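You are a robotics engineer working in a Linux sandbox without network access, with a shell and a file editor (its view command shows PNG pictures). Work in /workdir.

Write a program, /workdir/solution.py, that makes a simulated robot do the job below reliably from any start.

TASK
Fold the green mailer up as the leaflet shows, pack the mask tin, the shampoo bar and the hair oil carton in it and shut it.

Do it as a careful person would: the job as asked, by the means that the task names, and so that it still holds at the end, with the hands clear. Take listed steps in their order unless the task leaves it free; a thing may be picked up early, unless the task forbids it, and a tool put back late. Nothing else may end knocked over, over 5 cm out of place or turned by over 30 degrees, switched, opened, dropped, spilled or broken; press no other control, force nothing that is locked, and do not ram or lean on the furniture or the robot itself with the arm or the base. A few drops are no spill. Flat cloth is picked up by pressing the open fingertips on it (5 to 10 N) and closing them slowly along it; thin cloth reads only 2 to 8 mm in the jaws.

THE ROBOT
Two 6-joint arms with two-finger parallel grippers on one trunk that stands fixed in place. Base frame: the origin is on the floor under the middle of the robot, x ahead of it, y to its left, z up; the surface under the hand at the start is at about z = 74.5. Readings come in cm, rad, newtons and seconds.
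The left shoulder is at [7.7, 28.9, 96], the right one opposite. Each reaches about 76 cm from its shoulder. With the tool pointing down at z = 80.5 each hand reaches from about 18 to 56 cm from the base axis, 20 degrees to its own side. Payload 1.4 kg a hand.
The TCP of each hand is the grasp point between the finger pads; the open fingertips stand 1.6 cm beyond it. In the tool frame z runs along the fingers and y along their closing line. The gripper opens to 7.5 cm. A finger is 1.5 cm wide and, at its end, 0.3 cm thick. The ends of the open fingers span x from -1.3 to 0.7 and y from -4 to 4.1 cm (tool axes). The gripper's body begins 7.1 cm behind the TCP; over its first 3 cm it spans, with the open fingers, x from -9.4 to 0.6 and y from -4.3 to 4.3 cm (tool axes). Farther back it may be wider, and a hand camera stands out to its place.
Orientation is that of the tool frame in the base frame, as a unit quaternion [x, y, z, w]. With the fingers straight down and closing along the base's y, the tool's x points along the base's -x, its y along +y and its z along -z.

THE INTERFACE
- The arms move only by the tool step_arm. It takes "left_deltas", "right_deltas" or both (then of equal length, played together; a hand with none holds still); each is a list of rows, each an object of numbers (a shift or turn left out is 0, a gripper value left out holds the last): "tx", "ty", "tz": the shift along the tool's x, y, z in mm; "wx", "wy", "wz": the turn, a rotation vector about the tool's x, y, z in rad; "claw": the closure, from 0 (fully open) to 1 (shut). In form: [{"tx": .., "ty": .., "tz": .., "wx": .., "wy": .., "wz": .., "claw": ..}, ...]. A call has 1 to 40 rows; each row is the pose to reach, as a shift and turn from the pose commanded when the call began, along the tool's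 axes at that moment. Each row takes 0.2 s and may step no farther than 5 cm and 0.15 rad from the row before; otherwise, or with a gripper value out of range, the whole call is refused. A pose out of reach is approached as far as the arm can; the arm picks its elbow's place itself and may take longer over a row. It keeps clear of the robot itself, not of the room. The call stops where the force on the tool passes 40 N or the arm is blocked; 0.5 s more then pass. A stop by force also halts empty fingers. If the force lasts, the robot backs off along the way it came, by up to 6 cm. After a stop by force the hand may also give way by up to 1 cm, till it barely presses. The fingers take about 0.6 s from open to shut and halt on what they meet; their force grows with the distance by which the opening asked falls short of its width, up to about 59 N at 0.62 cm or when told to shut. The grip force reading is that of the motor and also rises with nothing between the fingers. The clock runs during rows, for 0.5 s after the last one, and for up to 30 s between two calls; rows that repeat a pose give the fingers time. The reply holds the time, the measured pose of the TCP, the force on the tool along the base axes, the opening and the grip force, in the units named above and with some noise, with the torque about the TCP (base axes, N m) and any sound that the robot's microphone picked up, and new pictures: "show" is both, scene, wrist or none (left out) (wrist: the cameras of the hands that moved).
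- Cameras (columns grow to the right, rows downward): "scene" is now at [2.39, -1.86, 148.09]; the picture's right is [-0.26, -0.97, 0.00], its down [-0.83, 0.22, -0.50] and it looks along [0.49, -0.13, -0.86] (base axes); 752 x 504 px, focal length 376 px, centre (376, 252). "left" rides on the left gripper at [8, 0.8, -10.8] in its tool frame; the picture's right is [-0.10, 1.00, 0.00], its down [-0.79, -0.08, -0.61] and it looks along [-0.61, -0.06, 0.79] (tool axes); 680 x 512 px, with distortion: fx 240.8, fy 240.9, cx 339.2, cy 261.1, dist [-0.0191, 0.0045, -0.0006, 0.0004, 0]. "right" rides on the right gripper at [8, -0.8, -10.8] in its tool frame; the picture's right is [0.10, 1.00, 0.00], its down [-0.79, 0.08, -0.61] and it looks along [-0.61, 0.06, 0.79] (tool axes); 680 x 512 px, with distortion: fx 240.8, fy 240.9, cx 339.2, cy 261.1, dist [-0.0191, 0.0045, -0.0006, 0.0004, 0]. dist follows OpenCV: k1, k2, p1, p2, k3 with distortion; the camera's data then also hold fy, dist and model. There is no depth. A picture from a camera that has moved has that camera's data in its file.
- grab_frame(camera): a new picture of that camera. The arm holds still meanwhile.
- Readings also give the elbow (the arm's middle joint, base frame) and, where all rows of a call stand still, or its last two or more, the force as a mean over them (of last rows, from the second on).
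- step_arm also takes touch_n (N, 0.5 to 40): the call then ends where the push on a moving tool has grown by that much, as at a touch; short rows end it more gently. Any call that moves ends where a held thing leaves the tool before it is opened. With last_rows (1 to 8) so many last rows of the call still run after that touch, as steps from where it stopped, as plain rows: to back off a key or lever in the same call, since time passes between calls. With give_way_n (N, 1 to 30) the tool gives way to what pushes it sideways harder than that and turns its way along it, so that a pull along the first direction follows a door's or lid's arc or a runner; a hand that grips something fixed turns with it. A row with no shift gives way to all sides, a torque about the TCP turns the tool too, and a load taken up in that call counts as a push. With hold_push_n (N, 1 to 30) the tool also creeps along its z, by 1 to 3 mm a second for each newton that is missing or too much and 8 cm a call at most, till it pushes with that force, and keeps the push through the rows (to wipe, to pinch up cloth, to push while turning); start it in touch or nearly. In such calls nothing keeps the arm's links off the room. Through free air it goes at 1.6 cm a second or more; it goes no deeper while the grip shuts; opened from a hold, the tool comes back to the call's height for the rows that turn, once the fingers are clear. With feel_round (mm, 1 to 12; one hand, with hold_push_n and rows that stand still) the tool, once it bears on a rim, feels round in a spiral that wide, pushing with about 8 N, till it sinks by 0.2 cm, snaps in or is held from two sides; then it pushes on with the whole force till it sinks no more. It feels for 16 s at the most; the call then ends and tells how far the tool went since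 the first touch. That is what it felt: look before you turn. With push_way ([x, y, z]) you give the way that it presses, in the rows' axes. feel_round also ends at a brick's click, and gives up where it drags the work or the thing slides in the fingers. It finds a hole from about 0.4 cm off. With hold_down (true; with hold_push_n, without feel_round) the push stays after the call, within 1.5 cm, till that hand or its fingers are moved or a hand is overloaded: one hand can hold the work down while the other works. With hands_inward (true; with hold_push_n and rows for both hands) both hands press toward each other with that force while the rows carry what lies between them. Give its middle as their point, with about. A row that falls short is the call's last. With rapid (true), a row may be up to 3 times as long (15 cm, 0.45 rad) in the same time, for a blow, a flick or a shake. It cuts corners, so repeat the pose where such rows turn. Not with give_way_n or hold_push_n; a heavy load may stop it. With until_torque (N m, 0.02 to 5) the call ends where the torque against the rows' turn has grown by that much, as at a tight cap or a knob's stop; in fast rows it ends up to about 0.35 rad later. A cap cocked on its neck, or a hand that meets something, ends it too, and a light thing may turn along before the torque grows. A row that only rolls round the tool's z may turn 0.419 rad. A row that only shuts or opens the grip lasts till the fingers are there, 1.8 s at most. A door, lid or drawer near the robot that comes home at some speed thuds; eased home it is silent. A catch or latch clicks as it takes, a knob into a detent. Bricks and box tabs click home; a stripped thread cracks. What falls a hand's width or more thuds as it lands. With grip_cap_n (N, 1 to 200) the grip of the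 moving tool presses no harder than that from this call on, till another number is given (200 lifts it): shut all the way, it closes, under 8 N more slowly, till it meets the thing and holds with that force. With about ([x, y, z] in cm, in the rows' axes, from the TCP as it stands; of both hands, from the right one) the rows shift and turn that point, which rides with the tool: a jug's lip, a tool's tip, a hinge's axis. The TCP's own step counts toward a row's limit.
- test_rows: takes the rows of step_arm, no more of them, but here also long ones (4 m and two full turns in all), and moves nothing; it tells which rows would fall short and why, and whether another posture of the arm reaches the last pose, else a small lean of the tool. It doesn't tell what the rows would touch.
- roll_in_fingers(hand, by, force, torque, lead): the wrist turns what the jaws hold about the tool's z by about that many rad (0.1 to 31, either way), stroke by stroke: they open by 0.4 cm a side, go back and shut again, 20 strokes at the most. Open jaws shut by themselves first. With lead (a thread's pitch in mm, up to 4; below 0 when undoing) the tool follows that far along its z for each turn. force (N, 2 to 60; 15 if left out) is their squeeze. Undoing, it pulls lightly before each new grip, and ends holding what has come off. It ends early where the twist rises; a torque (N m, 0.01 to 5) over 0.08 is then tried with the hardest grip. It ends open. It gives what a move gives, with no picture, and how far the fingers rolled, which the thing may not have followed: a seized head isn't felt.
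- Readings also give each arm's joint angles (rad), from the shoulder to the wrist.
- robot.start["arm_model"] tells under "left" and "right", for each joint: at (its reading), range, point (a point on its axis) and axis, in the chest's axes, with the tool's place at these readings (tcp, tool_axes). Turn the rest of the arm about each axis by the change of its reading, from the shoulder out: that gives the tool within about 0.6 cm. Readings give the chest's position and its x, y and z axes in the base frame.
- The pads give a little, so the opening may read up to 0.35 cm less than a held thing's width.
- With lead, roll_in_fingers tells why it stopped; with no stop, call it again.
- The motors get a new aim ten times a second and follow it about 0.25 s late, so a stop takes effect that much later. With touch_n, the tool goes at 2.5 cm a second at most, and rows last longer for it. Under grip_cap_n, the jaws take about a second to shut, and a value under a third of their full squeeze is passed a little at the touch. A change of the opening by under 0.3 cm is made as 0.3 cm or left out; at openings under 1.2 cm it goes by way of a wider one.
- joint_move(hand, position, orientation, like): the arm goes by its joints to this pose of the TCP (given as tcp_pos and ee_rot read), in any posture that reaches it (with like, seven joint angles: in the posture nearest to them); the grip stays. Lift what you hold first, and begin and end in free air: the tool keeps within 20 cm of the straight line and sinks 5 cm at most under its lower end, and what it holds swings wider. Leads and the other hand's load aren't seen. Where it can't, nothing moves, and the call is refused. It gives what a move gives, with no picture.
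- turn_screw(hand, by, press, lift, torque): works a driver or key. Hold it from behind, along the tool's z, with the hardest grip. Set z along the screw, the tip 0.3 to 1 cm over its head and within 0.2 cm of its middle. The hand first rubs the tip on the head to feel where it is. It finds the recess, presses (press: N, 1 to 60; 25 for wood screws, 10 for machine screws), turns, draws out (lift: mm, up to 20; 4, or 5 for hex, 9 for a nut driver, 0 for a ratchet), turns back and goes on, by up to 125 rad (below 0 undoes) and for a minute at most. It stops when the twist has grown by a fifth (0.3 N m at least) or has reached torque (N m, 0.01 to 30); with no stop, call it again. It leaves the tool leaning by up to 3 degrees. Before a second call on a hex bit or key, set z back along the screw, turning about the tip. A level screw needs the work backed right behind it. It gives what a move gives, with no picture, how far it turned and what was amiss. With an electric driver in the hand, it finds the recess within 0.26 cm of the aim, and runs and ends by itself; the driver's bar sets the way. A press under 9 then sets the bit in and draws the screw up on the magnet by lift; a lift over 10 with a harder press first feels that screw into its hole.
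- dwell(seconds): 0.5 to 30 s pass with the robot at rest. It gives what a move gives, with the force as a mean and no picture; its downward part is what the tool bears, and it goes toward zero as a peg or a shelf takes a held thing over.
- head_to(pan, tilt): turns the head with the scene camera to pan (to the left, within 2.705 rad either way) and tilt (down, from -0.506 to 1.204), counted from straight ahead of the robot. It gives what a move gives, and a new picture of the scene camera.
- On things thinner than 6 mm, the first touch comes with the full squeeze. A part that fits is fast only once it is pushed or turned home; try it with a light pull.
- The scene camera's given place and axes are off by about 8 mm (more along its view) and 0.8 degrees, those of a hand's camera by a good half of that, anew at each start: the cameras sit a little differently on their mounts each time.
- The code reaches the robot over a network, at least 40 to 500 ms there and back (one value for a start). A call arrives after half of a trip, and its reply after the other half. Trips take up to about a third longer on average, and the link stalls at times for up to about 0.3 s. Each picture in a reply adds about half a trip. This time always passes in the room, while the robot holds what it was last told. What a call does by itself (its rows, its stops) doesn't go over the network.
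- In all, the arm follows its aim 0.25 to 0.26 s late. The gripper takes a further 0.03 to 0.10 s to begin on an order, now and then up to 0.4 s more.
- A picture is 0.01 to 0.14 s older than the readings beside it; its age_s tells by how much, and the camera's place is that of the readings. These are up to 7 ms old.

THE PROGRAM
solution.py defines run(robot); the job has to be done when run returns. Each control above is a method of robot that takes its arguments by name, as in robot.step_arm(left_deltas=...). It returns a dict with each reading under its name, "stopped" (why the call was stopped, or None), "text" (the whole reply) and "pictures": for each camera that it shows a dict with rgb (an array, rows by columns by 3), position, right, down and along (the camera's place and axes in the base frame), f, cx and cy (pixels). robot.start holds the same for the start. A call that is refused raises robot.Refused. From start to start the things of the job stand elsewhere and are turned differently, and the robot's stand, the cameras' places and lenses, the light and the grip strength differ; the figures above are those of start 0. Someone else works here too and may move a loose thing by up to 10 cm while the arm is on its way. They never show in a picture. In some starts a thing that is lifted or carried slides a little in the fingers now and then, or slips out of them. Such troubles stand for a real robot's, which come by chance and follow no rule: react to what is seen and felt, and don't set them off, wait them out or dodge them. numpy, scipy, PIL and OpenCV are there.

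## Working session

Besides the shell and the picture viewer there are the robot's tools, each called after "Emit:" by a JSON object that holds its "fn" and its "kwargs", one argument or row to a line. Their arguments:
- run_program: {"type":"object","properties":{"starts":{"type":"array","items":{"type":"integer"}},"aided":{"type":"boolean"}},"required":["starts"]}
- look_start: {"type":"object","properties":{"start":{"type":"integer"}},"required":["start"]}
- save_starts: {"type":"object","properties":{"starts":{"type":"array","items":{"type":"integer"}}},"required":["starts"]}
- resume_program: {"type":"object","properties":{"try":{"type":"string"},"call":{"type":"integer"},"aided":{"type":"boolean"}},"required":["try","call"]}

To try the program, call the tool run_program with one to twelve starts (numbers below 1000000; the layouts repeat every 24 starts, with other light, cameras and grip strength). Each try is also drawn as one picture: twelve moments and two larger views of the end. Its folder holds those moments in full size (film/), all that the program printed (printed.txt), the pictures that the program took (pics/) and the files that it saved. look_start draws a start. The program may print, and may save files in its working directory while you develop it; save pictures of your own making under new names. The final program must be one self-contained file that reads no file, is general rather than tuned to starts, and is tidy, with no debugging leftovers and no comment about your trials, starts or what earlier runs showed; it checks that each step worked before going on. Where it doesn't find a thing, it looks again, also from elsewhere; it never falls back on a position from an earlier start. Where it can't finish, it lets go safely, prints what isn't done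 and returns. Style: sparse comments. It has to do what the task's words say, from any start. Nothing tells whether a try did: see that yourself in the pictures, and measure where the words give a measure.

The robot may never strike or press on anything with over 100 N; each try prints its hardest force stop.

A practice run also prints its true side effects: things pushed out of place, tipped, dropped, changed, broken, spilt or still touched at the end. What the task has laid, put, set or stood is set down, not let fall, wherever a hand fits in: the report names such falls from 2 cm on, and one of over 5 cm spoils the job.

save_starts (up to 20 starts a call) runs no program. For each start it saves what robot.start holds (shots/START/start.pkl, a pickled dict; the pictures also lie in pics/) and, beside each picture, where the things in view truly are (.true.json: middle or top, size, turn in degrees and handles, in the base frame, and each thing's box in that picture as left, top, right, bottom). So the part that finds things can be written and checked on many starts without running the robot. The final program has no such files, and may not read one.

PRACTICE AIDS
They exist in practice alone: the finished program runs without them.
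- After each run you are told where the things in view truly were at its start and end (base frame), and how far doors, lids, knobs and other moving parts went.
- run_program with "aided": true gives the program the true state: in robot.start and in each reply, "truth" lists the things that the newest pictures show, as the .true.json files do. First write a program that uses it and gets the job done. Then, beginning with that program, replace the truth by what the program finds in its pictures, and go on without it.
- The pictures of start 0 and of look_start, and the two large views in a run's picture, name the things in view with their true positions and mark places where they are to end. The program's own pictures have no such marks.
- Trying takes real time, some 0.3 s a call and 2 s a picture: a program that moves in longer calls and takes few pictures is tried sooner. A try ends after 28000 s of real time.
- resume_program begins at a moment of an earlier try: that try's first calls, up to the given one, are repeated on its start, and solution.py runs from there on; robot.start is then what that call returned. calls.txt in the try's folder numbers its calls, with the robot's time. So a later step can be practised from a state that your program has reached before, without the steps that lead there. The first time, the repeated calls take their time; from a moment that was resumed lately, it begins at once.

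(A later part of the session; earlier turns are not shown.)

Emit:
{"fn": "run_program", "kwargs": {
  "starts": [108,112,114,119,96,98,99,101,103,104,106,107]
}}

```text
start 108: the program ran to its end; ended at 1706 s after 679 calls; force stops 0; side effects: none; picture: runs/096_start108/film.png
truly, at the start (base frame, cm): green mailer middle [39.8, -6.8, 74.6], turned -137.0 degrees; mask tin middle [37.5, -36.4, 75.7], turned 110.0 degrees; green mailer inside top [40.1, -7.1, 74.8], turned -137.0 degrees; shampoo bar middle [30.3, 17.2, 75.5], turned 12.0 degrees; hair oil carton middle [43.0, 27.8, 75.6], turned -85.0 degrees; green mailer right back ear middle [36.8, -21.3, 74.6], turned to 0.0 degrees (shut 90.0, open 0.0); green mailer right outer wall middle [30.2, -15.6, 74.6], turned to -0.0 degrees (shut 90.0, open 0.0); green mailer right wall top middle [27.7, -18.0, 74.6], turned to 0.0 degrees (shut 90.0, open 0.0); green mailer right inner wall middle [25.1, -20.3, 74.6], turned to 0.0 degrees (shut 90.0, open 0.0); green mailer right lid wing middle [43.5, -27.1, 74.6], turned to 0.0 degrees (shut 90.0, open 0.0); green mailer back wall middle [45.8, -13.3, 74.6], turned to -0.0 degrees (shut 90.0, open 0.0); green mailer right front ear middle [25.1, -8.5, 74.6], turned to -0.0 degrees (shut 90.0, open 0.0); green mailer left front ear middle [42.8, 7.7, 74.6], turned to -0.0 degrees (shut 90.0, open 0.0); green mailer front wall middle [33.9, -0.3, 74.6], turned to 0.0 degrees (shut 90.0, open 0.0); green mailer lid middle [51.6, -19.6, 74.6], turned to -0.0 degrees (shut 90.0, open 0.0); green mailer left outer wall middle [49.4, 2.0, 74.6], turned to -0.0 degrees (shut 90.0, open 0.0)
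truly, at the end (base frame, cm): green mailer right wall top middle [39.0, -9.7, 80.9], turned to 90.8 degrees (shut 90.0, open 0.0); green mailer left wall top middle [40.1, 9.4, 81.0], turned to 90.2 degrees (shut 90.0, open 0.0); green mailer right outer wall middle [39.0, -10.0, 77.8], turned to 89.6 degrees (shut 90.0, open 0.0); green mailer right lid wing middle [39.1, -8.7, 78.4], turned to 94.2 degrees (shut 90.0, open 0.0); green mailer right inner wall middle [39.0, -9.3, 77.8], turned to 88.6 degrees (shut 90.0, open 0.0); green mailer left outer wall middle [40.1, 9.7, 77.8], turned to 89.6 degrees (shut 90.0, open 0.0); green mailer left lid wing middle [40.1, 8.4, 78.4], turned to 94.4 degrees (shut 90.0, open 0.0); green mailer left inner wall middle [40.0, 9.0, 77.9], turned to 89.2 degrees (shut 90.0, open 0.0); green mailer lid middle [39.6, -0.2, 80.7], turned to 91.3 degrees (shut 90.0, open 0.0); green mailer front wall middle [33.8, 0.2, 77.8], turned to 89.2 degrees (shut 90.0, open 0.0); green mailer back wall middle [45.1, -0.5, 77.8], turned to 91.1 degrees (shut 90.0, open 0.0)
truly, parts that move: green mailer right back ear turns from 90 (shut) to 0 (open) degrees: 0 at the start, -0.7 to 150.6 on the way, 90.1 at the end; green mailer right outer wall turns from 90 (shut) to 0 (open) degrees: -0 at the start, -0 to 90.4 on the way, 89.6 at the end; green mailer right wall top turns from 90 (shut) to 0 (open) degrees: 0 at the start, -0.1 to 98.2 on the way, 90.8 at the end; green mailer right inner wall turns from 90 (shut) to 0 (open) degrees: 0 at the start, 0 to 105.3 on the way, 88.6 at the end; green mailer right lid wing turns from 90 (shut) to 0 (open) degrees: 0 at the start, 0 to 159.3 on the way, 94.2 at the end; green mailer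 back wall turns from 90 (shut) to 0 (open) degrees: -0 at the start, -0 to 134.6 on the way, 91.1 at the end; green mailer right front ear turns from 90 (shut) to 0 (open) degrees: -0 at the start, -0 to 157.9 on the way, 89.5 at the end; green mailer left front ear turns from 90 (shut) to 0 (open) degrees: -0 at the start, -0 to 159.8 on the way, 89.5 at the end
Trying to set the shampoo bar aside: the shampoo bar is not where it was.
Trying to set the shampoo bar aside: the shampoo bar is not where it was.
Trying to lift the front wall: the front wall has not risen.
The mailer is folded, packed and shut.

start 112: the program ran to its end; ended at 1279 s after 582 calls; force stops 0; side effects: none; picture: runs/096_start112/film.png
truly, at the start (base frame, cm): green mailer middle [36.3, -6.9, 74.6], turned -26.0 degrees; mask tin middle [26.1, -22.7, 75.7], turned -88.0 degrees; green mailer inside top [36.5, -6.5, 74.8], turned -26.0 degrees; shampoo bar middle [36.5, 32.2, 75.5], turned 129.0 degrees; hair oil carton middle [52.9, 36.6, 75.6], turned -48.0 degrees; green mailer front wall middle [32.5, -14.8, 74.6], turned to 0.0 degrees (shut 90.0, open 0.0); green mailer left front ear middle [21.8, -9.4, 74.6], turned to -0.0 degrees (shut 90.0, open 0.0); green mailer left outer wall middle [24.6, -1.2, 74.6], turned to -0.0 degrees (shut 90.0, open 0.0); green mailer back wall middle [40.2, 1.1, 74.6], turned to -0.0 degrees (shut 90.0, open 0.0); green mailer left wall top middle [21.5, 0.3, 74.6], turned to -0.0 degrees (shut 90.0, open 0.0); green mailer right front ear middle [43.4, -19.9, 74.6], turned to -0.0 degrees (shut 90.0, open 0.0); green mailer left back ear middle [29.3, 6.2, 74.6], turned to 0.0 degrees (shut 90.0, open 0.0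); green mailer left lid wing middle [34.0, 13.7, 74.6], turned to 0.0 degrees (shut 90.0, open 0.0); green mailer right outer wall middle [48.0, -12.5, 74.6], turned to -0.0 degrees (shut 90.0, open 0.0); green mailer left inner wall middle [18.4, 1.8, 74.6], turned to -0.0 degrees (shut 90.0, open 0.0); green mailer right back ear middle [50.9, -4.3, 74.6], turned to 0.0 degrees (shut 90.0, open 0.0)
truly, at the end (base frame, cm): green mailer left wall top middle [41.4, 11.8, 81.0], turned to 90.2 degrees (shut 90.0, open 0.0); green mailer right wall top middle [41.1, -7.2, 81.0], turned to 90.2 degrees (shut 90.0, open 0.0); green mailer left outer wall middle [41.4, 12.1, 77.8], turned to 89.6 degrees (shut 90.0, open 0.0); green mailer left lid wing middle [41.4, 10.9, 78.4], turned to 92.9 degrees (shut 90.0, open 0.0); green mailer left inner wall middle [41.3, 11.4, 77.8], turned to 89.1 degrees (shut 90.0, open 0.0); green mailer right outer wall middle [41.1, -7.6, 77.8], turned to 89.6 degrees (shut 90.0, open 0.0); green mailer right lid wing middle [41.2, -6.3, 78.4], turned to 93.9 degrees (shut 90.0, open 0.0); green mailer right inner wall middle [41.1, -6.9, 77.9], turned to 89.2 degrees (shut 90.0, open 0.0); green mailer lid middle [41.3, 2.3, 80.7], turned to 91.2 degrees (shut 90.0, open 0.0); green mailer front wall middle [35.5, 2.3, 77.8], turned to 89.2 degrees (shut 90.0, open 0.0); green mailer back wall middle [46.8, 2.2, 77.8], turned to 91.2 degrees (shut 90.0, open 0.0)
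truly, parts that move: green mailer front wall turns from 90 (shut) to 0 (open) degrees: 0 at the start, -0.9 to 103.6 on the way, 89.2 at the end; green mailer left front ear turns from 90 (shut) to 0 (open) degrees: -0 at the start, -0 to 157 on the way, 89.5 at the end; green mailer left outer wall turns from 90 (shut) to 0 (open) degrees: -0 at the start, -0 to 90.4 on the way, 89.6 at the end; green mailer back wall turns from 90 (shut) to 0 (open) degrees: -0 at the start, -0 to 135.3 on the way, 91.2 at the end; green mailer left wall top turns from 90 (shut) to 0 (open) degrees: -0 at the start, -0 to 98 on the way, 90.2 at the end; green mailer right front ear turns from 90 (shut) to 0 (open) degrees: -0 at the start, -0 to 161.1 on the way, 89.5 at the end; green mailer left back ear turns from 90 (shut) to 0 (open) degrees: 0 at the start, -1.8 to 146.4 on the way, 89.5 at the end; green mailer left lid wing turns from 90 (shut) to 0 (open) degrees: 0 at the start, 0 to 157.8 on the way, 92.9 at the end
Trying to lift the front wall: the front wall has not risen.
The mailer is folded, packed and shut.

start 114: the program ran to its end; ended at 1424 s after 612 calls; force stops 0; side effects: none; picture: runs/096_start114/film.png
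truly, at the start (base frame, cm): green mailer middle [36.6, 0.9, 74.6], turned -93.0 degrees; mask tin middle [44.4, -32.9, 75.7], turned -174.0 degrees; green mailer inside top [37.0, 0.9, 74.8], turned -93.0 degrees; shampoo bar middle [26.8, 30.7, 75.5], turned -121.0 degrees; hair oil carton middle [56.6, 23.7, 75.6], turned 123.0 degrees; green mailer left front ear middle [28.5, 13.3, 74.6], turned to -0.0 degrees (shut 90.0, open 0.0); green mailer left outer wall middle [37.2, 13.9, 74.6], turned to -0.0 degrees (shut 90.0, open 0.0); green mailer left wall top middle [37.4, 17.4, 74.6], turned to 0.0 degrees (shut 90.0, open 0.0); green mailer left inner wall middle [37.6, 20.8, 74.6], turned to 0.0 degrees (shut 90.0, open 0.0); green mailer right front ear middle [27.3, -10.6, 74.6], turned to -0.0 degrees (shut 90.0, open 0.0); green mailer right outer wall middle [35.9, -12.1, 74.6], turned to -0.0 degrees (shut 90.0, open 0.0); green mailer front wall middle [27.8, 1.4, 74.6], turned to 0.0 degrees (shut 90.0, open 0.0); green mailer right wall top middle [35.7, -15.6, 74.6], turned to 0.0 degrees (shut 90.0, open 0.0); green mailer right inner wall middle [35.6, -19.0, 74.6], turned to 0.0 degrees (shut 90.0, open 0.0); green mailer left back ear middle [45.9, 12.4, 74.6], turned to 0.0 degrees (shut 90.0, open 0.0); green mailer right back ear middle [44.6, -11.5, 74.6], turned to 0.0 degrees (shut 90.0, open 0.0)
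truly, at the end (base frame, cm): green mailer left wall top middle [41.3, 11.1, 80.9], turned to 90.6 degrees (shut 90.0, open 0.0); green mailer right wall top middle [41.4, -7.9, 80.9], turned to 90.6 degrees (shut 90.0, open 0.0); green mailer left outer wall middle [41.3, 11.5, 77.8], turned to 89.6 degrees (shut 90.0, open 0.0); green mailer right outer wall middle [41.4, -8.2, 77.8], turned to 89.6 degrees (shut 90.0, open 0.0); green mailer left lid wing middle [41.4, 10.3, 78.4], turned to 91.4 degrees (shut 90.0, open 0.0); green mailer left inner wall middle [41.3, 10.8, 77.8], turned to 88.8 degrees (shut 90.0, open 0.0); green mailer right lid wing middle [41.4, -6.9, 78.4], turned to 94.5 degrees (shut 90.0, open 0.0); green mailer right inner wall middle [41.3, -7.5, 77.8], turned to 88.7 degrees (shut 90.0, open 0.0); green mailer lid middle [41.4, 1.6, 80.7], turned to 91.2 degrees (shut 90.0, open 0.0); green mailer front wall middle [35.6, 1.6, 77.8], turned to 89.2 degrees (shut 90.0, open 0.0); green mailer back wall middle [46.9, 1.6, 77.8], turned to 91.2 degrees (shut 90.0, open 0.0)
truly, parts that move: green mailer left front ear turns from 90 (shut) to 0 (open) degrees: -0 at the start, -0 to 160.9 on the way, 89.5 at the end; green mailer left outer wall turns from 90 (shut) to 0 (open) degrees: -0 at the start, -0 to 90.4 on the way, 89.6 at the end; green mailer left wall top turns from 90 (shut) to 0 (open) degrees: 0 at the start, 0 to 98.1 on the way, 90.6 at the end; green mailer left inner wall turns from 90 (shut) to 0 (open) degrees: 0 at the start, 0 to 109.5 on the way, 88.8 at the end; green mailer right front ear turns from 90 (shut) to 0 (open) degrees: -0 at the start, -0 to 158.2 on the way, 89.5 at the end; green mailer right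 outer wall turns from 90 (shut) to 0 (open) degrees: -0 at the start, -0 to 90.4 on the way, 89.6 at the end; green mailer front wall turns from 90 (shut) to 0 (open) degrees: 0 at the start, 0 to 102.5 on the way, 89.2 at the end; green mailer right wall top turns from 90 (shut) to 0 (open) degrees: 0 at the start, -0.1 to 98.1 on the way, 90.6 at the end
Trying to set the hair oil carton aside: the hair oil carton has been moved.
The mailer is folded, packed and shut.

start 119: the program ran to its end; ended at 1427 s after 619 calls; force stops 0; side effects: none; picture: runs/096_start119/film.png
truly, at the start (base frame, cm): green mailer middle [45.0, 4.2, 74.6], turned -54.0 degrees; mask tin middle [31.1, -28.7, 75.7], turned 175.0 degrees; green mailer inside top [45.3, 4.4, 74.8], turned -54.0 degrees; shampoo bar middle [40.7, 36.1, 75.5], turned 9.0 degrees; hair oil carton middle [49.2, 36.9, 75.6], turned -15.0 degrees; green mailer front wall middle [37.9, -1.0, 74.6], turned to 0.0 degrees (shut 90.0, open 0.0); green mailer left front ear middle [31.0, 8.8, 74.6], turned to -0.0 degrees (shut 90.0, open 0.0); green mailer right front ear middle [45.1, -10.6, 74.6], turned to -0.0 degrees (shut 90.0, open 0.0); green mailer left outer wall middle [37.4, 14.7, 74.6], turned to -0.0 degrees (shut 90.0, open 0.0); green mailer left wall top middle [35.3, 17.5, 74.6], turned to 0.0 degrees (shut 90.0, open 0.0); green mailer right outer wall middle [52.7, -6.3, 74.6], turned to -0.0 degrees (shut 90.0, open 0.0); green mailer left inner wall middle [33.3, 20.3, 74.6], turned to 0.0 degrees (shut 90.0, open 0.0); green mailer right wall top middle [54.7, -9.2, 74.6], turned to 0.0 degrees (shut 90.0, open 0.0); green mailer back wall middle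 [52.2, 9.4, 74.6], turned to -0.0 degrees (shut 90.0, open 0.0); green mailer right inner wall middle [56.7, -11.9, 74.6], turned to 0.0 degrees (shut 90.0, open 0.0); green mailer left back ear middle [45.0, 19.0, 74.6], turned to 0.0 degrees (shut 90.0, open 0.0)
truly, at the end (base frame, cm): green mailer left wall top middle [42.2, 11.4, 80.9], turned to 90.6 degrees (shut 90.0, open 0.0); green mailer right wall top middle [41.7, -7.7, 81.0], turned to 89.9 degrees (shut 90.0, open 0.0); green mailer left outer wall middle [42.2, 11.7, 77.8], turned to 89.6 degrees (shut 90.0, open 0.0); green mailer left lid wing middle [42.2, 10.6, 78.4], turned to 89.0 degrees (shut 90.0, open 0.0); green mailer left inner wall middle [42.2, 11.0, 77.8], turned to 88.7 degrees (shut 90.0, open 0.0); green mailer right outer wall middle [41.7, -8.0, 77.8], turned to 89.6 degrees (shut 90.0, open 0.0); green mailer right lid wing middle [41.8, -6.8, 78.4], turned to 90.9 degrees (shut 90.0, open 0.0); green mailer right inner wall middle [41.7, -7.3, 77.9], turned to 89.4 degrees (shut 90.0, open 0.0); green mailer lid middle [42.0, 1.9, 80.7], turned to 91.2 degrees (shut 90.0, open 0.0); green mailer front wall middle [36.2, 2.0, 77.8], turned to 89.2 degrees (shut 90.0, open 0.0); green mailer back wall middle [47.5, 1.7, 77.8], turned to 91.2 degrees (shut 90.0, open 0.0)
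truly, parts that move: green mailer front wall turns from 90 (shut) to 0 (open) degrees: 0 at the start, 0 to 103.2 on the way, 89.2 at the end; green mailer left front ear turns from 90 (shut) to 0 (open) degrees: -0 at the start, -0 to 159.1 on the way, 89.5 at the end; green mailer right front ear turns from 90 (shut) to 0 (open) degrees: -0 at the start, -0 to 158.6 on the way, 89.5 at the end; green mailer left outer wall turns from 90 (shut) to 0 (open) degrees: -0 at the start, -0 to 90.4 on the way, 89.6 at the end; green mailer left wall top turns from 90 (shut) to 0 (open) degrees: 0 at the start, -0.1 to 98 on the way, 90.6 at the end; green mailer right outer wall turns from 90 (shut) to 0 (open) degrees: -0 at the start, -0 to 90.4 on the way, 89.6 at the end; green mailer left inner wall turns from 90 (shut) to 0 (open) degrees: 0 at the start, 0 to 109.5 on the way, 88.7 at the end; green mailer right wall top turns from 90 (shut) to 0 (open) degrees: 0 at the start, 0 to 98.5 on the way, 89.9 at the end
Trying to pack the hair oil carton: the hair oil carton has been moved.
The mailer is folded, packed and shut.

start 96: the program ran to its end; ended at 1245 s after 558 calls; force stops 0; side effects: none; picture: runs/096_start96/film.png
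truly, at the start (base frame, cm): green mailer middle [48.2, -8.5, 74.6], turned -40.0 degrees; mask tin middle [39.2, -44.5, 75.7], turned -125.0 degrees; green mailer inside top [48.5, -8.2, 74.8], turned -40.0 degrees; shampoo bar middle [41.8, 23.9, 75.5], turned -8.0 degrees; hair oil carton middle [67.3, 26.2, 75.6], turned 138.0 degrees; green mailer front wall middle [42.5, -15.2, 74.6], turned to 0.0 degrees (shut 90.0, open 0.0); green mailer left front ear middle [33.5, -7.4, 74.6], turned to -0.0 degrees (shut 90.0, open 0.0); green mailer left inner wall middle [33.0, 4.4, 74.6], turned to 0.0 degrees (shut 90.0, open 0.0); green mailer right front ear middle [51.7, -22.9, 74.6], turned to -0.0 degrees (shut 90.0, open 0.0); green mailer left wall top middle [35.6, 2.1, 74.6], turned to 0.0 degrees (shut 90.0, open 0.0); green mailer left outer wall middle [38.3, -0.1, 74.6], turned to -0.0 degrees (shut 90.0, open 0.0); green mailer right outer wall middle [58.1, -17.0, 74.6], turned to -0.0 degrees (shut 90.0, open 0.0); green mailer left back ear middle [44.7, 5.8, 74.6], turned to 0.0 degrees (shut 90.0, open 0.0); green mailer back wall middle [53.9, -1.8, 74.6], turned to -0.0 degrees (shut 90.0, open 0.0); green mailer right wall top middle [60.8, -19.2, 74.6], turned to 0.0 degrees (shut 90.0, open 0.0); green mailer right inner wall middle [63.4, -21.4, 74.6], turned to 0.0 degrees (shut 90.0, open 0.0)
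truly, at the end (base frame, cm): green mailer right wall top middle [40.0, -10.8, 81.0], turned to 89.9 degrees (shut 90.0, open 0.0); green mailer left wall top middle [39.2, 8.2, 80.9], turned to 91.0 degrees (shut 90.0, open 0.0); green mailer right outer wall middle [40.1, -11.1, 77.8], turned to 89.6 degrees (shut 90.0, open 0.0); green mailer right lid wing middle [40.1, -9.7, 78.4], turned to 95.4 degrees (shut 90.0, open 0.0); green mailer right inner wall middle [40.0, -10.4, 77.9], turned to 89.5 degrees (shut 90.0, open 0.0); green mailer left outer wall middle [39.2, 8.6, 77.8], turned to 89.6 degrees (shut 90.0, open 0.0); green mailer left lid wing middle [39.4, 7.4, 78.4], turned to 91.8 degrees (shut 90.0, open 0.0); green mailer left inner wall middle [39.3, 7.9, 77.8], turned to 88.4 degrees (shut 90.0, open 0.0); green mailer lid middle [39.7, -1.3, 80.7], turned to 91.2 degrees (shut 90.0, open 0.0); green mailer front wall middle [34.0, -1.5, 77.8], turned to 89.2 degrees (shut 90.0, open 0.0); green mailer back wall middle [45.2, -1.0, 77.8], turned to 91.2 degrees (shut 90.0, open 0.0)
truly, parts that move: green mailer front wall turns from 90 (shut) to 0 (open) degrees: 0 at the start, 0 to 103.7 on the way, 89.2 at the end; green mailer left front ear turns from 90 (shut) to 0 (open) degrees: -0 at the start, -0 to 161.1 on the way, 89.5 at the end; green mailer left inner wall turns from 90 (shut) to 0 (open) degrees: 0 at the start, 0 to 102.7 on the way, 88.4 at the end; green mailer right front ear turns from 90 (shut) to 0 (open) degrees: -0 at the start, -0 to 159.7 on the way, 89.5 at the end; green mailer left wall top turns from 90 (shut) to 0 (open) degrees: 0 at the start, 0 to 98.1 on the way, 91 at the end; green mailer left outer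 wall turns from 90 (shut) to 0 (open) degrees: -0 at the start, -0 to 90.4 on the way, 89.6 at the end; green mailer right outer wall turns from 90 (shut) to 0 (open) degrees: -0 at the start, -0 to 90.4 on the way, 89.6 at the end; green mailer left back ear turns from 90 (shut) to 0 (open) degrees: 0 at the start, -2.6 to 144.1 on the way, 89.5 at the end
The mailer is folded, packed and shut.

start 98: the program ran to its end; ended at 1292 s after 588 calls; force stops 0; side effects: none; picture: runs/096_start98/film.png
truly, at the start (base frame, cm): green mailer middle [40.9, 1.0, 74.6], turned -97.0 degrees; mask tin middle [43.0, -30.6, 75.7], turned 51.0 degrees; green mailer inside top [41.3, 0.9, 74.8], turned -97.0 degrees; shampoo bar middle [54.7, 24.4, 75.5], turned -137.0 degrees; hair oil carton middle [68.3, 25.6, 75.6], turned 74.0 degrees; green mailer right front ear middle [30.9, -9.9, 74.6], turned to -0.0 degrees (shut 90.0, open 0.0); green mailer right outer wall middle [39.4, -11.9, 74.6], turned to -0.0 degrees (shut 90.0, open 0.0); green mailer left front ear middle [33.7, 13.9, 74.6], turned to -0.0 degrees (shut 90.0, open 0.0); green mailer right wall top middle [39.0, -15.4, 74.6], turned to 0.0 degrees (shut 90.0, open 0.0); green mailer left inner wall middle [43.2, 20.8, 74.6], turned to 0.0 degrees (shut 90.0, open 0.0); green mailer left wall top middle [42.8, 17.4, 74.6], turned to 0.0 degrees (shut 90.0, open 0.0); green mailer front wall middle [32.2, 2.0, 74.6], turned to 0.0 degrees (shut 90.0, open 0.0); green mailer right inner wall middle [38.6, -18.8, 74.6], turned to 0.0 degrees (shut 90.0, open 0.0); green mailer left outer wall middle [42.4, 13.9, 74.6], turned to -0.0 degrees (shut 90.0, open 0.0); green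 mailer right back ear middle [48.1, -11.9, 74.6], turned to 0.0 degrees (shut 90.0, open 0.0); green mailer back wall middle [49.6, 0.0, 74.6], turned to -0.0 degrees (shut 90.0, open 0.0)
truly, at the end (base frame, cm): green mailer right wall top middle [40.0, -9.2, 80.9], turned to 90.5 degrees (shut 90.0, open 0.0); green mailer left wall top middle [40.3, 9.9, 80.9], turned to 91.3 degrees (shut 90.0, open 0.0); green mailer right outer wall middle [40.0, -9.5, 77.8], turned to 89.6 degrees (shut 90.0, open 0.0); green mailer left outer wall middle [40.3, 10.2, 77.8], turned to 89.6 degrees (shut 90.0, open 0.0); green mailer left lid wing middle [40.4, 9.0, 78.4], turned to 90.3 degrees (shut 90.0, open 0.0); green mailer right lid wing middle [40.1, -8.2, 78.4], turned to 93.8 degrees (shut 90.0, open 0.0); green mailer right inner wall middle [40.0, -8.8, 77.8], turned to 88.9 degrees (shut 90.0, open 0.0); green mailer left inner wall middle [40.3, 9.5, 77.8], turned to 88.0 degrees (shut 90.0, open 0.0); green mailer lid middle [40.2, 0.4, 80.7], turned to 91.2 degrees (shut 90.0, open 0.0); green mailer front wall middle [34.5, 0.4, 77.8], turned to 89.2 degrees (shut 90.0, open 0.0); green mailer back wall middle [45.7, 0.3, 77.8], turned to 91.2 degrees (shut 90.0, open 0.0)
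truly, parts that move: green mailer right front ear turns from 90 (shut) to 0 (open) degrees: -0 at the start, -0 to 155.8 on the way, 89.5 at the end; green mailer right outer wall turns from 90 (shut) to 0 (open) degrees: -0 at the start, -0 to 90.4 on the way, 89.6 at the end; green mailer left front ear turns from 90 (shut) to 0 (open) degrees: -0 at the start, -0 to 157.4 on the way, 89.5 at the end; green mailer right wall top turns from 90 (shut) to 0 (open) degrees: 0 at the start, -0.1 to 98.3 on the way, 90.5 at the end; green mailer left inner wall turns from 90 (shut) to 0 (open) degrees: 0 at the start, 0 to 104 on the way, 88 at the end; green mailer left wall top turns from 90 (shut) to 0 (open) degrees: 0 at the start, 0 to 98.1 on the way, 91.3 at the end; green mailer front wall turns from 90 (shut) to 0 (open) degrees: 0 at the start, 0 to 104.1 on the way, 89.2 at the end; green mailer right inner wall turns from 90 (shut) to 0 (open) degrees: 0 at the start, 0 to 106.9 on the way, 88.9 at the end
The mailer is folded, packed and shut.

start 99: the program ran to its end; ended at 1446 s after 589 calls; force stops 0; side effects: none; picture: runs/096_start99/film.png
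truly, at the start (base frame, cm): green mailer middle [42.5, 5.7, 74.6], turned -83.0 degrees; mask tin middle [48.1, -30.6, 75.7], turned 18.0 degrees; green mailer inside top [42.9, 5.7, 74.8], turned -83.0 degrees; shampoo bar middle [56.0, 26.1, 75.5], turned -172.0 degrees; hair oil carton middle [40.7, 35.5, 75.6], turned 131.0 degrees; green mailer right front ear middle [35.4, -7.3, 74.6], turned to -0.0 degrees (shut 90.0, open 0.0); green mailer right outer wall middle [44.2, -7.2, 74.6], turned to -0.0 degrees (shut 90.0, open 0.0); green mailer right wall top middle [44.6, -10.7, 74.6], turned to 0.0 degrees (shut 90.0, open 0.0); green mailer right inner wall middle [45.0, -14.1, 74.6], turned to 0.0 degrees (shut 90.0, open 0.0); green mailer front wall middle [33.8, 4.6, 74.6], turned to 0.0 degrees (shut 90.0, open 0.0); green mailer right back ear middle [52.6, -5.2, 74.6], turned to 0.0 degrees (shut 90.0, open 0.0); green mailer back wall middle [51.3, 6.8, 74.6], turned to -0.0 degrees (shut 90.0, open 0.0); green mailer left front ear middle [32.4, 16.5, 74.6], turned to -0.0 degrees (shut 90.0, open 0.0); green mailer left outer wall middle [40.9, 18.6, 74.6], turned to -0.0 degrees (shut 90.0, open 0.0); green mailer right lid wing middle [61.3, -3.1, 74.6], turned to 0.0 degrees (shut 90.0, open 0.0); green mailer left wall top middle [40.5, 22.0, 74.6], turned to 0.0 degrees (shut 90.0, open 0.0)
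truly, at the end (base frame, cm): green mailer right wall top middle [41.1, -10.5, 81.0], turned to 90.1 degrees (shut 90.0, open 0.0); green mailer left wall top middle [41.3, 8.5, 81.0], turned to 90.1 degrees (shut 90.0, open 0.0); green mailer right outer wall middle [41.1, -10.9, 77.8], turned to 89.6 degrees (shut 90.0, open 0.0); green mailer right lid wing middle [41.2, -9.6, 78.4], turned to 91.6 degrees (shut 90.0, open 0.0); green mailer right inner wall middle [41.1, -10.1, 77.9], turned to 89.2 degrees (shut 90.0, open 0.0); green mailer left outer wall middle [41.3, 8.9, 77.8], turned to 89.6 degrees (shut 90.0, open 0.0); green mailer left lid wing middle [41.4, 7.7, 78.4], turned to 90.8 degrees (shut 90.0, open 0.0); green mailer left inner wall middle [41.3, 8.1, 77.9], turned to 89.2 degrees (shut 90.0, open 0.0); green mailer lid middle [41.2, -1.0, 80.7], turned to 91.2 degrees (shut 90.0, open 0.0); green mailer front wall middle [35.5, -0.9, 77.8], turned to 89.2 degrees (shut 90.0, open 0.0); green mailer back wall middle [46.8, -1.1, 77.8], turned to 91.2 degrees (shut 90.0, open 0.0)
truly, parts that move: green mailer right front ear turns from 90 (shut) to 0 (open) degrees: -0 at the start, -0 to 159.7 on the way, 89.6 at the end; green mailer right outer wall turns from 90 (shut) to 0 (open) degrees: -0 at the start, -0 to 90.4 on the way, 89.6 at the end; green mailer right wall top turns from 90 (shut) to 0 (open) degrees: 0 at the start, -0.1 to 98 on the way, 90.1 at the end; green mailer right inner wall turns from 90 (shut) to 0 (open) degrees: 0 at the start, 0 to 109.4 on the way, 89.2 at the end; green mailer front wall turns from 90 (shut) to 0 (open) degrees: 0 at the start, 0 to 104.4 on the way, 89.2 at the end; green mailer right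 back ear turns from 90 (shut) to 0 (open) degrees: 0 at the start, -1.7 to 151 on the way, 89.5 at the end; green mailer back wall turns from 90 (shut) to 0 (open) degrees: -0 at the start, -0 to 135.3 on the way, 91.2 at the end; green mailer left front ear turns from 90 (shut) to 0 (open) degrees: -0 at the start, -0 to 156.9 on the way, 89.5 at the end
The mailer is folded, packed and shut.

start 101: the program ran to its end; ended at 1324 s after 610 calls; force stops 0; side effects: none; picture: runs/096_start101/film.png
truly, at the start (base frame, cm): green mailer middle [49.5, -0.8, 74.6], turned 62.0 degrees; mask tin middle [36.8, -29.1, 75.7], turned 46.0 degrees; green mailer inside top [49.1, -0.6, 74.8], turned 62.0 degrees; shampoo bar middle [55.4, 28.6, 75.5], turned -99.0 degrees; hair oil carton middle [39.6, 31.1, 75.6], turned 40.0 degrees; green mailer left back ear middle [36.3, -7.4, 74.6], turned to 0.0 degrees (shut 90.0, open 0.0); green mailer left lid wing middle [28.9, -2.5, 74.6], turned to 0.0 degrees (shut 90.0, open 0.0); green mailer tuck flap middle [26.7, 11.1, 74.6], turned to -0.0 degrees (shut 90.0, open 0.0); green mailer lid middle [34.0, 7.3, 74.6], turned to -0.0 degrees (shut 90.0, open 0.0); green mailer right lid wing middle [39.1, 17.1, 74.6], turned to 0.0 degrees (shut 90.0, open 0.0); green mailer left wall top middle [41.8, -15.4, 74.6], turned to 0.0 degrees (shut 90.0, open 0.0); green mailer left outer wall middle [43.5, -12.3, 74.6], turned to -0.0 degrees (shut 90.0, open 0.0); green mailer left inner wall middle [40.3, -18.4, 74.6], turned to 0.0 degrees (shut 90.0, open 0.0); green mailer back wall middle [41.7, 3.3, 74.6], turned to -0.0 degrees (shut 90.0, open 0.0); green mailer right back ear middle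 [47.4, 13.8, 74.6], turned to 0.0 degrees (shut 90.0, open 0.0); green mailer left front ear middle [51.6, -15.5, 74.6], turned to -0.0 degrees (shut 90.0, open 0.0)
truly, at the end (base frame, cm): green mailer left wall top middle [42.0, 12.4, 81.0], turned to 90.3 degrees (shut 90.0, open 0.0); green mailer left outer wall middle [42.0, 12.7, 77.8], turned to 89.6 degrees (shut 90.0, open 0.0); green mailer left lid wing middle [42.0, 11.5, 78.4], turned to 90.3 degrees (shut 90.0, open 0.0); green mailer left inner wall middle [41.9, 12.0, 77.8], turned to 89.0 degrees (shut 90.0, open 0.0); green mailer right wall top middle [40.5, -6.6, 81.0], turned to 89.4 degrees (shut 90.0, open 0.0); green mailer right outer wall middle [40.5, -7.0, 77.8], turned to 89.6 degrees (shut 90.0, open 0.0); green mailer right lid wing middle [40.6, -5.9, 78.4], turned to 89.1 degrees (shut 90.0, open 0.0); green mailer lid middle [41.3, 2.9, 80.7], turned to 91.2 degrees (shut 90.0, open 0.0); green mailer right inner wall middle [40.5, -6.2, 77.9], turned to 90.0 degrees (shut 90.0, open 0.0); green mailer front wall middle [35.6, 3.3, 77.8], turned to 89.2 degrees (shut 90.0, open 0.0); green mailer back wall middle [46.8, 2.4, 77.8], turned to 91.2 degrees (shut 90.0, open 0.0)
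truly, parts that move: green mailer left back ear turns from 90 (shut) to 0 (open) degrees: 0 at the start, -1.5 to 145.5 on the way, 89.5 at the end; green mailer left lid wing turns from 90 (shut) to 0 (open) degrees: 0 at the start, 0 to 152.9 on the way, 90.3 at the end; green mailer tuck flap turns from 90 (shut) to 0 (open) degrees: -0 at the start, -0.6 to 130.7 on the way, 88.4 at the end; green mailer lid turns from 90 (shut) to 0 (open) degrees: -0 at the start, -11.1 to 91.2 on the way, 91.2 at the end; green mailer right lid wing turns from 90 (shut) to 0 (open) degrees: 0 at the start, 0 to 148.9 on the way, 89.1 at the end; green mailer left wall top turns from 90 (shut) to 0 (open) degrees: 0 at the start, 0 to 98 on the way, 90.3 at the end; green mailer left outer wall turns from 90 (shut) to 0 (open) degrees: -0 at the start, -0 to 90.4 on the way, 89.6 at the end; green mailer left inner wall turns from 90 (shut) to 0 (open) degrees: 0 at the start, 0 to 104.2 on the way, 89 at the end
Trying to set the shampoo bar aside: stopped in row 1 (left hand): the held thing left the tool; the commanded pose is now the measured one.
The mailer is folded, packed and shut.

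start 103: the program ran to its end; ended at 1350 s after 570 calls; force stops 0; side effects: none; picture: runs/096_start103/film.png
truly, at the start (base frame, cm): green mailer middle [50.3, -3.6, 74.6], turned 113.0 degrees; mask tin middle [41.7, -31.3, 75.7], turned -110.0 degrees; green mailer inside top [49.9, -3.8, 74.8], turned 113.0 degrees; shampoo bar middle [62.3, 19.4, 75.5], turned -100.0 degrees; hair oil carton middle [33.7, 21.5, 75.6], turned 160.0 degrees; green mailer left lid wing middle [38.4, -20.5, 74.6], turned to 0.0 degrees (shut 90.0, open 0.0); green mailer lid middle [34.2, -10.3, 74.6], turned to -0.0 degrees (shut 90.0, open 0.0); green mailer right back ear middle [37.7, 4.1, 74.6], turned to 0.0 degrees (shut 90.0, open 0.0); green mailer tuck flap middle [26.6, -13.5, 74.6], turned to -0.0 degrees (shut 90.0, open 0.0); green mailer right lid wing middle [29.9, -0.2, 74.6], turned to 0.0 degrees (shut 90.0, open 0.0); green mailer left back ear middle [46.9, -18.0, 74.6], turned to 0.0 degrees (shut 90.0, open 0.0); green mailer right inner wall middle [42.6, 14.8, 74.6], turned to 0.0 degrees (shut 90.0, open 0.0); green mailer right wall top middle [44.0, 11.6, 74.6], turned to 0.0 degrees (shut 90.0, open 0.0); green mailer back wall middle [42.2, -7.0, 74.6], turned to -0.0 degrees (shut 90.0, open 0.0); green mailer right outer wall middle [45.3, 8.4, 74.6], turned to -0.0 degrees (shut 90.0, open 0.0); green mailer left outer wall middle [55.3, -15.6, 74.6], turned to -0.0 degrees (shut 90.0, open 0.0)
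truly, at the end (base frame, cm): green mailer right wall top middle [41.4, -9.0, 81.0], turned to 89.5 degrees (shut 90.0, open 0.0); green mailer left wall top middle [42.0, 10.0, 81.0], turned to 89.8 degrees (shut 90.0, open 0.0); green mailer right outer wall middle [41.3, -9.4, 77.8], turned to 89.6 degrees (shut 90.0, open 0.0); green mailer right lid wing middle [41.5, -8.0, 78.4], turned to 95.6 degrees (shut 90.0, open 0.0); green mailer right inner wall middle [41.4, -8.7, 77.9], turned to 89.9 degrees (shut 90.0, open 0.0); green mailer left outer wall middle [42.0, 10.3, 77.8], turned to 89.6 degrees (shut 90.0, open 0.0); green mailer left lid wing middle [42.0, 9.1, 78.4], turned to 91.0 degrees (shut 90.0, open 0.0); green mailer left inner wall middle [42.0, 9.6, 77.9], turned to 89.5 degrees (shut 90.0, open 0.0); green mailer lid middle [41.7, 0.5, 80.7], turned to 91.3 degrees (shut 90.0, open 0.0); green mailer front wall middle [36.0, 0.7, 77.8], turned to 89.2 degrees (shut 90.0, open 0.0)
truly, parts that move: green mailer left lid wing turns from 90 (shut) to 0 (open) degrees: 0 at the start, 0 to 153.6 on the way, 91 at the end; green mailer lid turns from 90 (shut) to 0 (open) degrees: -0 at the start, -10 to 91.3 on the way, 91.3 at the end; green mailer right back ear turns from 90 (shut) to 0 (open) degrees: 0 at the start, -0.9 to 152.8 on the way, 89.5 at the end; green mailer tuck flap turns from 90 (shut) to 0 (open) degrees: -0 at the start, -0.5 to 130.8 on the way, 88.3 at the end; green mailer right lid wing turns from 90 (shut) to 0 (open) degrees: 0 at the start, 0 to 163.2 on the way, 95.6 at the end; green mailer left back ear turns from 90 (shut) to 0 (open) degrees: 0 at the start, -0.9 to 141.6 on the way, 89.5 at the end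; green mailer right inner wall turns from 90 (shut) to 0 (open) degrees: 0 at the start, 0 to 110.4 on the way, 89.9 at the end; green mailer right wall top turns from 90 (shut) to 0 (open) degrees: 0 at the start, -0.1 to 98.3 on the way, 89.5 at the end
The mailer is folded, packed and shut.

start 104: the program ran to its end; ended at 1287 s after 559 calls; force stops 0; side effects: none; picture: runs/096_start104/film.png
truly, at the start (base frame, cm): green mailer middle [54.2, -6.8, 74.6], turned 72.0 degrees; mask tin middle [46.8, -46.3, 75.7], turned 126.0 degrees; green mailer inside top [53.8, -6.7, 74.8], turned 72.0 degrees; shampoo bar middle [56.2, 29.5, 75.5], turned -74.0 degrees; hair oil carton middle [47.8, 19.3, 75.6], turned -76.0 degrees; green mailer left lid wing middle [34.1, -11.7, 74.6], turned to 0.0 degrees (shut 90.0, open 0.0); green mailer tuck flap middle [29.8, 1.4, 74.6], turned to -0.0 degrees (shut 90.0, open 0.0); green mailer right lid wing middle [41.1, 9.2, 74.6], turned to 0.0 degrees (shut 90.0, open 0.0); green mailer left back ear middle [42.2, -15.4, 74.6], turned to 0.0 degrees (shut 90.0, open 0.0); green mailer lid middle [37.7, -1.3, 74.6], turned to -0.0 degrees (shut 90.0, open 0.0); green mailer back wall middle [45.9, -4.0, 74.6], turned to -0.0 degrees (shut 90.0, open 0.0); green mailer right back ear middle [49.8, 7.3, 74.6], turned to 0.0 degrees (shut 90.0, open 0.0); green mailer left outer wall middle [50.1, -19.1, 74.6], turned to -0.0 degrees (shut 90.0, open 0.0); green mailer left wall top middle [49.0, -22.4, 74.6], turned to 0.0 degrees (shut 90.0, open 0.0); green mailer left inner wall middle [47.9, -25.7, 74.6], turned to 0.0 degrees (shut 90.0, open 0.0); green mailer right outer wall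 middle [58.3, 5.6, 74.6], turned to -0.0 degrees (shut 90.0, open 0.0)
truly, at the end (base frame, cm): green mailer right wall top middle [42.1, -10.1, 81.0], turned to 89.5 degrees (shut 90.0, open 0.0); green mailer left wall top middle [43.6, 8.9, 80.9], turned to 91.2 degrees (shut 90.0, open 0.0); green mailer right outer wall middle [42.0, -10.4, 77.8], turned to 89.6 degrees (shut 90.0, open 0.0); green mailer right lid wing middle [42.2, -9.3, 78.4], turned to 89.1 degrees (shut 90.0, open 0.0); green mailer right inner wall middle [42.1, -9.7, 77.9], turned to 89.8 degrees (shut 90.0, open 0.0); green mailer left outer wall middle [43.7, 9.2, 77.8], turned to 89.6 degrees (shut 90.0, open 0.0); green mailer left lid wing middle [43.7, 7.9, 78.4], turned to 92.7 degrees (shut 90.0, open 0.0); green mailer left inner wall middle [43.6, 8.5, 77.8], turned to 88.1 degrees (shut 90.0, open 0.0); green mailer lid middle [42.9, -0.6, 80.7], turned to 91.2 degrees (shut 90.0, open 0.0); green mailer front wall middle [37.2, -0.1, 77.8], turned to 89.2 degrees (shut 90.0, open 0.0); green mailer back wall middle [48.4, -1.1, 77.8], turned to 91.2 degrees (shut 90.0, open 0.0)
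truly, parts that move: green mailer left lid wing turns from 90 (shut) to 0 (open) degrees: 0 at the start, 0 to 157.3 on the way, 92.7 at the end; green mailer tuck flap turns from 90 (shut) to 0 (open) degrees: -0 at the start, -0.2 to 131.5 on the way, 88.4 at the end; green mailer right lid wing turns from 90 (shut) to 0 (open) degrees: 0 at the start, 0 to 157.9 on the way, 89.1 at the end; green mailer left back ear turns from 90 (shut) to 0 (open) degrees: 0 at the start, -2.9 to 147.1 on the way, 89.5 at the end; green mailer lid turns from 90 (shut) to 0 (open) degrees: -0 at the start, -9.4 to 91.2 on the way, 91.2 at the end; green mailer back wall turns from 90 (shut) to 0 (open) degrees: -0 at the start, -0 to 136.1 on the way, 91.2 at the end; green mailer right back ear turns from 90 (shut) to 0 (open) degrees: 0 at the start, -2.9 to 149.9 on the way, 89.5 at the end; green mailer left outer wall turns from 90 (shut) to 0 (open) degrees: -0 at the start, -0 to 90.4 on the way, 89.6 at the end
The mailer is folded, packed and shut.

start 106: the program ran to its end; ended at 1088 s after 449 calls; force stops 0; side effects: none; picture: runs/096_start106/film.png
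truly, at the start (base frame, cm): green mailer middle [48.7, 2.7, 74.6], turned -45.0 degrees; mask tin middle [45.8, -24.9, 75.7], turned 92.0 degrees; green mailer inside top [49.0, 3.0, 74.8], turned -45.0 degrees; shampoo bar middle [46.2, 29.9, 75.5], turned 6.0 degrees; hair oil carton middle [37.8, 32.1, 75.6], turned 8.0 degrees; green mailer left inner wall middle [34.8, 16.9, 74.6], turned to 0.0 degrees (shut 90.0, open 0.0); green mailer left wall top middle [37.2, 14.5, 74.6], turned to 0.0 degrees (shut 90.0, open 0.0); green mailer left outer wall middle [39.6, 12.0, 74.6], turned to -0.0 degrees (shut 90.0, open 0.0); green mailer left back ear middle [46.5, 17.3, 74.6], turned to 0.0 degrees (shut 90.0, open 0.0); green mailer front wall middle [42.5, -3.4, 74.6], turned to 0.0 degrees (shut 90.0, open 0.0); green mailer left front ear middle [34.1, 5.2, 74.6], turned to -0.0 degrees (shut 90.0, open 0.0); green mailer right front ear middle [51.0, -11.9, 74.6], turned to -0.0 degrees (shut 90.0, open 0.0); green mailer left lid wing middle [53.4, 22.8, 74.6], turned to 0.0 degrees (shut 90.0, open 0.0); green mailer back wall middle [55.0, 8.9, 74.6], turned to -0.0 degrees (shut 90.0, open 0.0); green mailer right outer wall middle [57.8, -6.5, 74.6], turned to -0.0 degrees (shut 90.0, open 0.0); green mailer lid middle [61.2, 15.0, 74.6], turned to -0.0 degrees (shut 90.0, open 0.0)
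truly, at the end (base frame, cm): green mailer middle [42.7, 0.2, 74.6], turned -93.0 degrees; mask tin middle [53.2, -48.3, 75.7], turned -106.0 degrees; green mailer inside top [43.1, 0.1, 74.8], turned -93.0 degrees; shampoo bar middle [57.5, 35.4, 75.5], turned 96.0 degrees; hair oil carton middle [47.1, 42.8, 75.6], turned 107.0 degrees; green mailer right lid wing middle [47.9, -11.2, 86.5], turned to 0.2 degrees (shut 90.0, open 0.0); green mailer left lid wing middle [49.1, 10.9, 86.5], turned to 0.0 degrees (shut 90.0, open 0.0); green mailer right wall top middle [42.2, -9.4, 81.0], turned to 89.8 degrees (shut 90.0, open 0.0); green mailer left wall top middle [43.2, 9.7, 80.9], turned to 91.2 degrees (shut 90.0, open 0.0); green mailer right outer wall middle [42.2, -9.7, 77.8], turned to 89.6 degrees (shut 90.0, open 0.0); green mailer left outer wall middle [43.2, 10.0, 77.8], turned to 89.6 degrees (shut 90.0, open 0.0); green mailer right inner wall middle [42.2, -9.0, 77.9], turned to 89.5 degrees (shut 90.0, open 0.0); green mailer left inner wall middle [43.2, 9.3, 77.8], turned to 88.2 degrees (shut 90.0, open 0.0); green mailer tuck flap middle [48.6, -0.2, 94.7], turned to 0.4 degrees (shut 90.0, open 0.0); green mailer lid middle [48.5, -0.1, 86.4], turned to -0.2 degrees (shut 90.0, open 0.0); green mailer front wall middle [37.0, 0.4, 77.8], turned to 89.4 degrees (shut 90.0, open 0.0)
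truly, parts that move: green mailer left inner wall turns from 90 (shut) to 0 (open) degrees: 0 at the start, 0 to 110.4 on the way, 88.2 at the end; green mailer left wall top turns from 90 (shut) to 0 (open) degrees: 0 at the start, -0.1 to 98.1 on the way, 91.2 at the end; green mailer left outer wall turns from 90 (shut) to 0 (open) degrees: -0 at the start, -0.1 to 90.4 on the way, 89.6 at the end; green mailer left back ear turns from 90 (shut) to 0 (open) degrees: 0 at the start, -1 to 143.8 on the way, 89.5 at the end; green mailer front wall turns from 90 (shut) to 0 (open) degrees: 0 at the start, -0.1 to 103.2 on the way, 89.4 at the end; green mailer left front ear turns from 90 (shut) to 0 (open) degrees: -0 at the start, -0 to 159.8 on the way, 89.5 at the end; green mailer right front ear turns from 90 (shut) to 0 (open) degrees: -0 at the start, -0 to 157.3 on the way, 89.5 at the end; green mailer left lid wing turns from 90 (shut) to 0 (open) degrees: 0 at the start, 0 to 0.1 on the way, 0 at the end
Trying to pack the mask tin: the mask tin is not where it was.
Trying to pack the mask tin: the mask tin is not where it was.
Stopped: the mask tin is not to be seen. Not done: pack the things, shut the mailer.

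start 107: the program ran to its end; ended at 1350 s after 611 calls; force stops 0; side effects: none; picture: runs/096_start107/film.png
truly, at the start (base frame, cm): green mailer middle [46.6, -21.2, 74.6], turned -40.0 degrees; mask tin middle [59.0, -44.6, 75.7], turned 49.0 degrees; green mailer inside top [46.9, -20.9, 74.8], turned -40.0 degrees; shampoo bar middle [31.6, 24.3, 75.5], turned 74.0 degrees; hair oil carton middle [60.7, 15.9, 75.6], turned -109.0 degrees; green mailer left front ear middle [31.9, -20.1, 74.6], turned to -0.0 degrees (shut 90.0, open 0.0); green mailer front wall middle [41.0, -27.9, 74.6], turned to 0.0 degrees (shut 90.0, open 0.0); green mailer left outer wall middle [36.7, -12.8, 74.6], turned to -0.0 degrees (shut 90.0, open 0.0); green mailer left wall top middle [34.0, -10.6, 74.6], turned to 0.0 degrees (shut 90.0, open 0.0); green mailer left inner wall middle [31.4, -8.4, 74.6], turned to 0.0 degrees (shut 90.0, open 0.0); green mailer right front ear middle [50.2, -35.6, 74.6], turned to -0.0 degrees (shut 90.0, open 0.0); green mailer left back ear middle [43.0, -6.8, 74.6], turned to 0.0 degrees (shut 90.0, open 0.0); green mailer back wall middle [52.3, -14.5, 74.6], turned to -0.0 degrees (shut 90.0, open 0.0); green mailer right outer wall middle [56.6, -29.6, 74.6], turned to -0.0 degrees (shut 90.0, open 0.0); green mailer left lid wing middle [49.5, -0.7, 74.6], turned to 0.0 degrees (shut 90.0, open 0.0); green mailer right wall top middle [59.2, -31.8, 74.6], turned to 0.0 degrees (shut 90.0, open 0.0)
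truly, at the end (base frame, cm): green mailer right wall top middle [40.1, -9.2, 81.0], turned to 89.5 degrees (shut 90.0, open 0.0); green mailer left wall top middle [42.0, 9.8, 80.9], turned to 90.5 degrees (shut 90.0, open 0.0); green mailer right outer wall middle [40.1, -9.5, 77.8], turned to 89.6 degrees (shut 90.0, open 0.0); green mailer right lid wing middle [40.3, -8.4, 78.4], turned to 89.6 degrees (shut 90.0, open 0.0); green mailer right inner wall middle [40.2, -8.8, 77.9], turned to 89.8 degrees (shut 90.0, open 0.0); green mailer left outer wall middle [42.0, 10.1, 77.8], turned to 89.6 degrees (shut 90.0, open 0.0); green mailer left lid wing middle [42.0, 8.9, 78.4], turned to 91.4 degrees (shut 90.0, open 0.0); green mailer left inner wall middle [42.0, 9.4, 77.8], turned to 88.9 degrees (shut 90.0, open 0.0); green mailer lid middle [41.1, 0.3, 80.7], turned to 91.2 degrees (shut 90.0, open 0.0); green mailer front wall middle [35.4, 0.9, 77.8], turned to 89.2 degrees (shut 90.0, open 0.0); green mailer back wall middle [46.6, -0.2, 77.8], turned to 91.2 degrees (shut 90.0, open 0.0)
truly, parts that move: green mailer left front ear turns from 90 (shut) to 0 (open) degrees: -0 at the start, -0 to 159.3 on the way, 89.5 at the end; green mailer front wall turns from 90 (shut) to 0 (open) degrees: 0 at the start, -0.7 to 103.9 on the way, 89.2 at the end; green mailer left outer wall turns from 90 (shut) to 0 (open) degrees: -0 at the start, -0 to 90.4 on the way, 89.6 at the end; green mailer left wall top turns from 90 (shut) to 0 (open) degrees: 0 at the start, 0 to 98.6 on the way, 90.5 at the end; green mailer left inner wall turns from 90 (shut) to 0 (open) degrees: 0 at the start, 0 to 109.5 on the way, 88.9 at the end; green mailer right front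 ear turns from 90 (shut) to 0 (open) degrees: -0 at the start, -0 to 157.6 on the way, 89.5 at the end; green mailer left back ear turns from 90 (shut) to 0 (open) degrees: 0 at the start, -2.8 to 148.3 on the way, 89.5 at the end; green mailer back wall turns from 90 (shut) to 0 (open) degrees: -0 at the start, -0 to 136 on the way, 91.2 at the end
Trying to lift the front wall: the front wall has not risen.
Trying to pack the shampoo bar: stopped in row 2 (left hand): the held thing left the tool; the commanded pose is now the measured one.
The mailer is folded, packed and shut.
```

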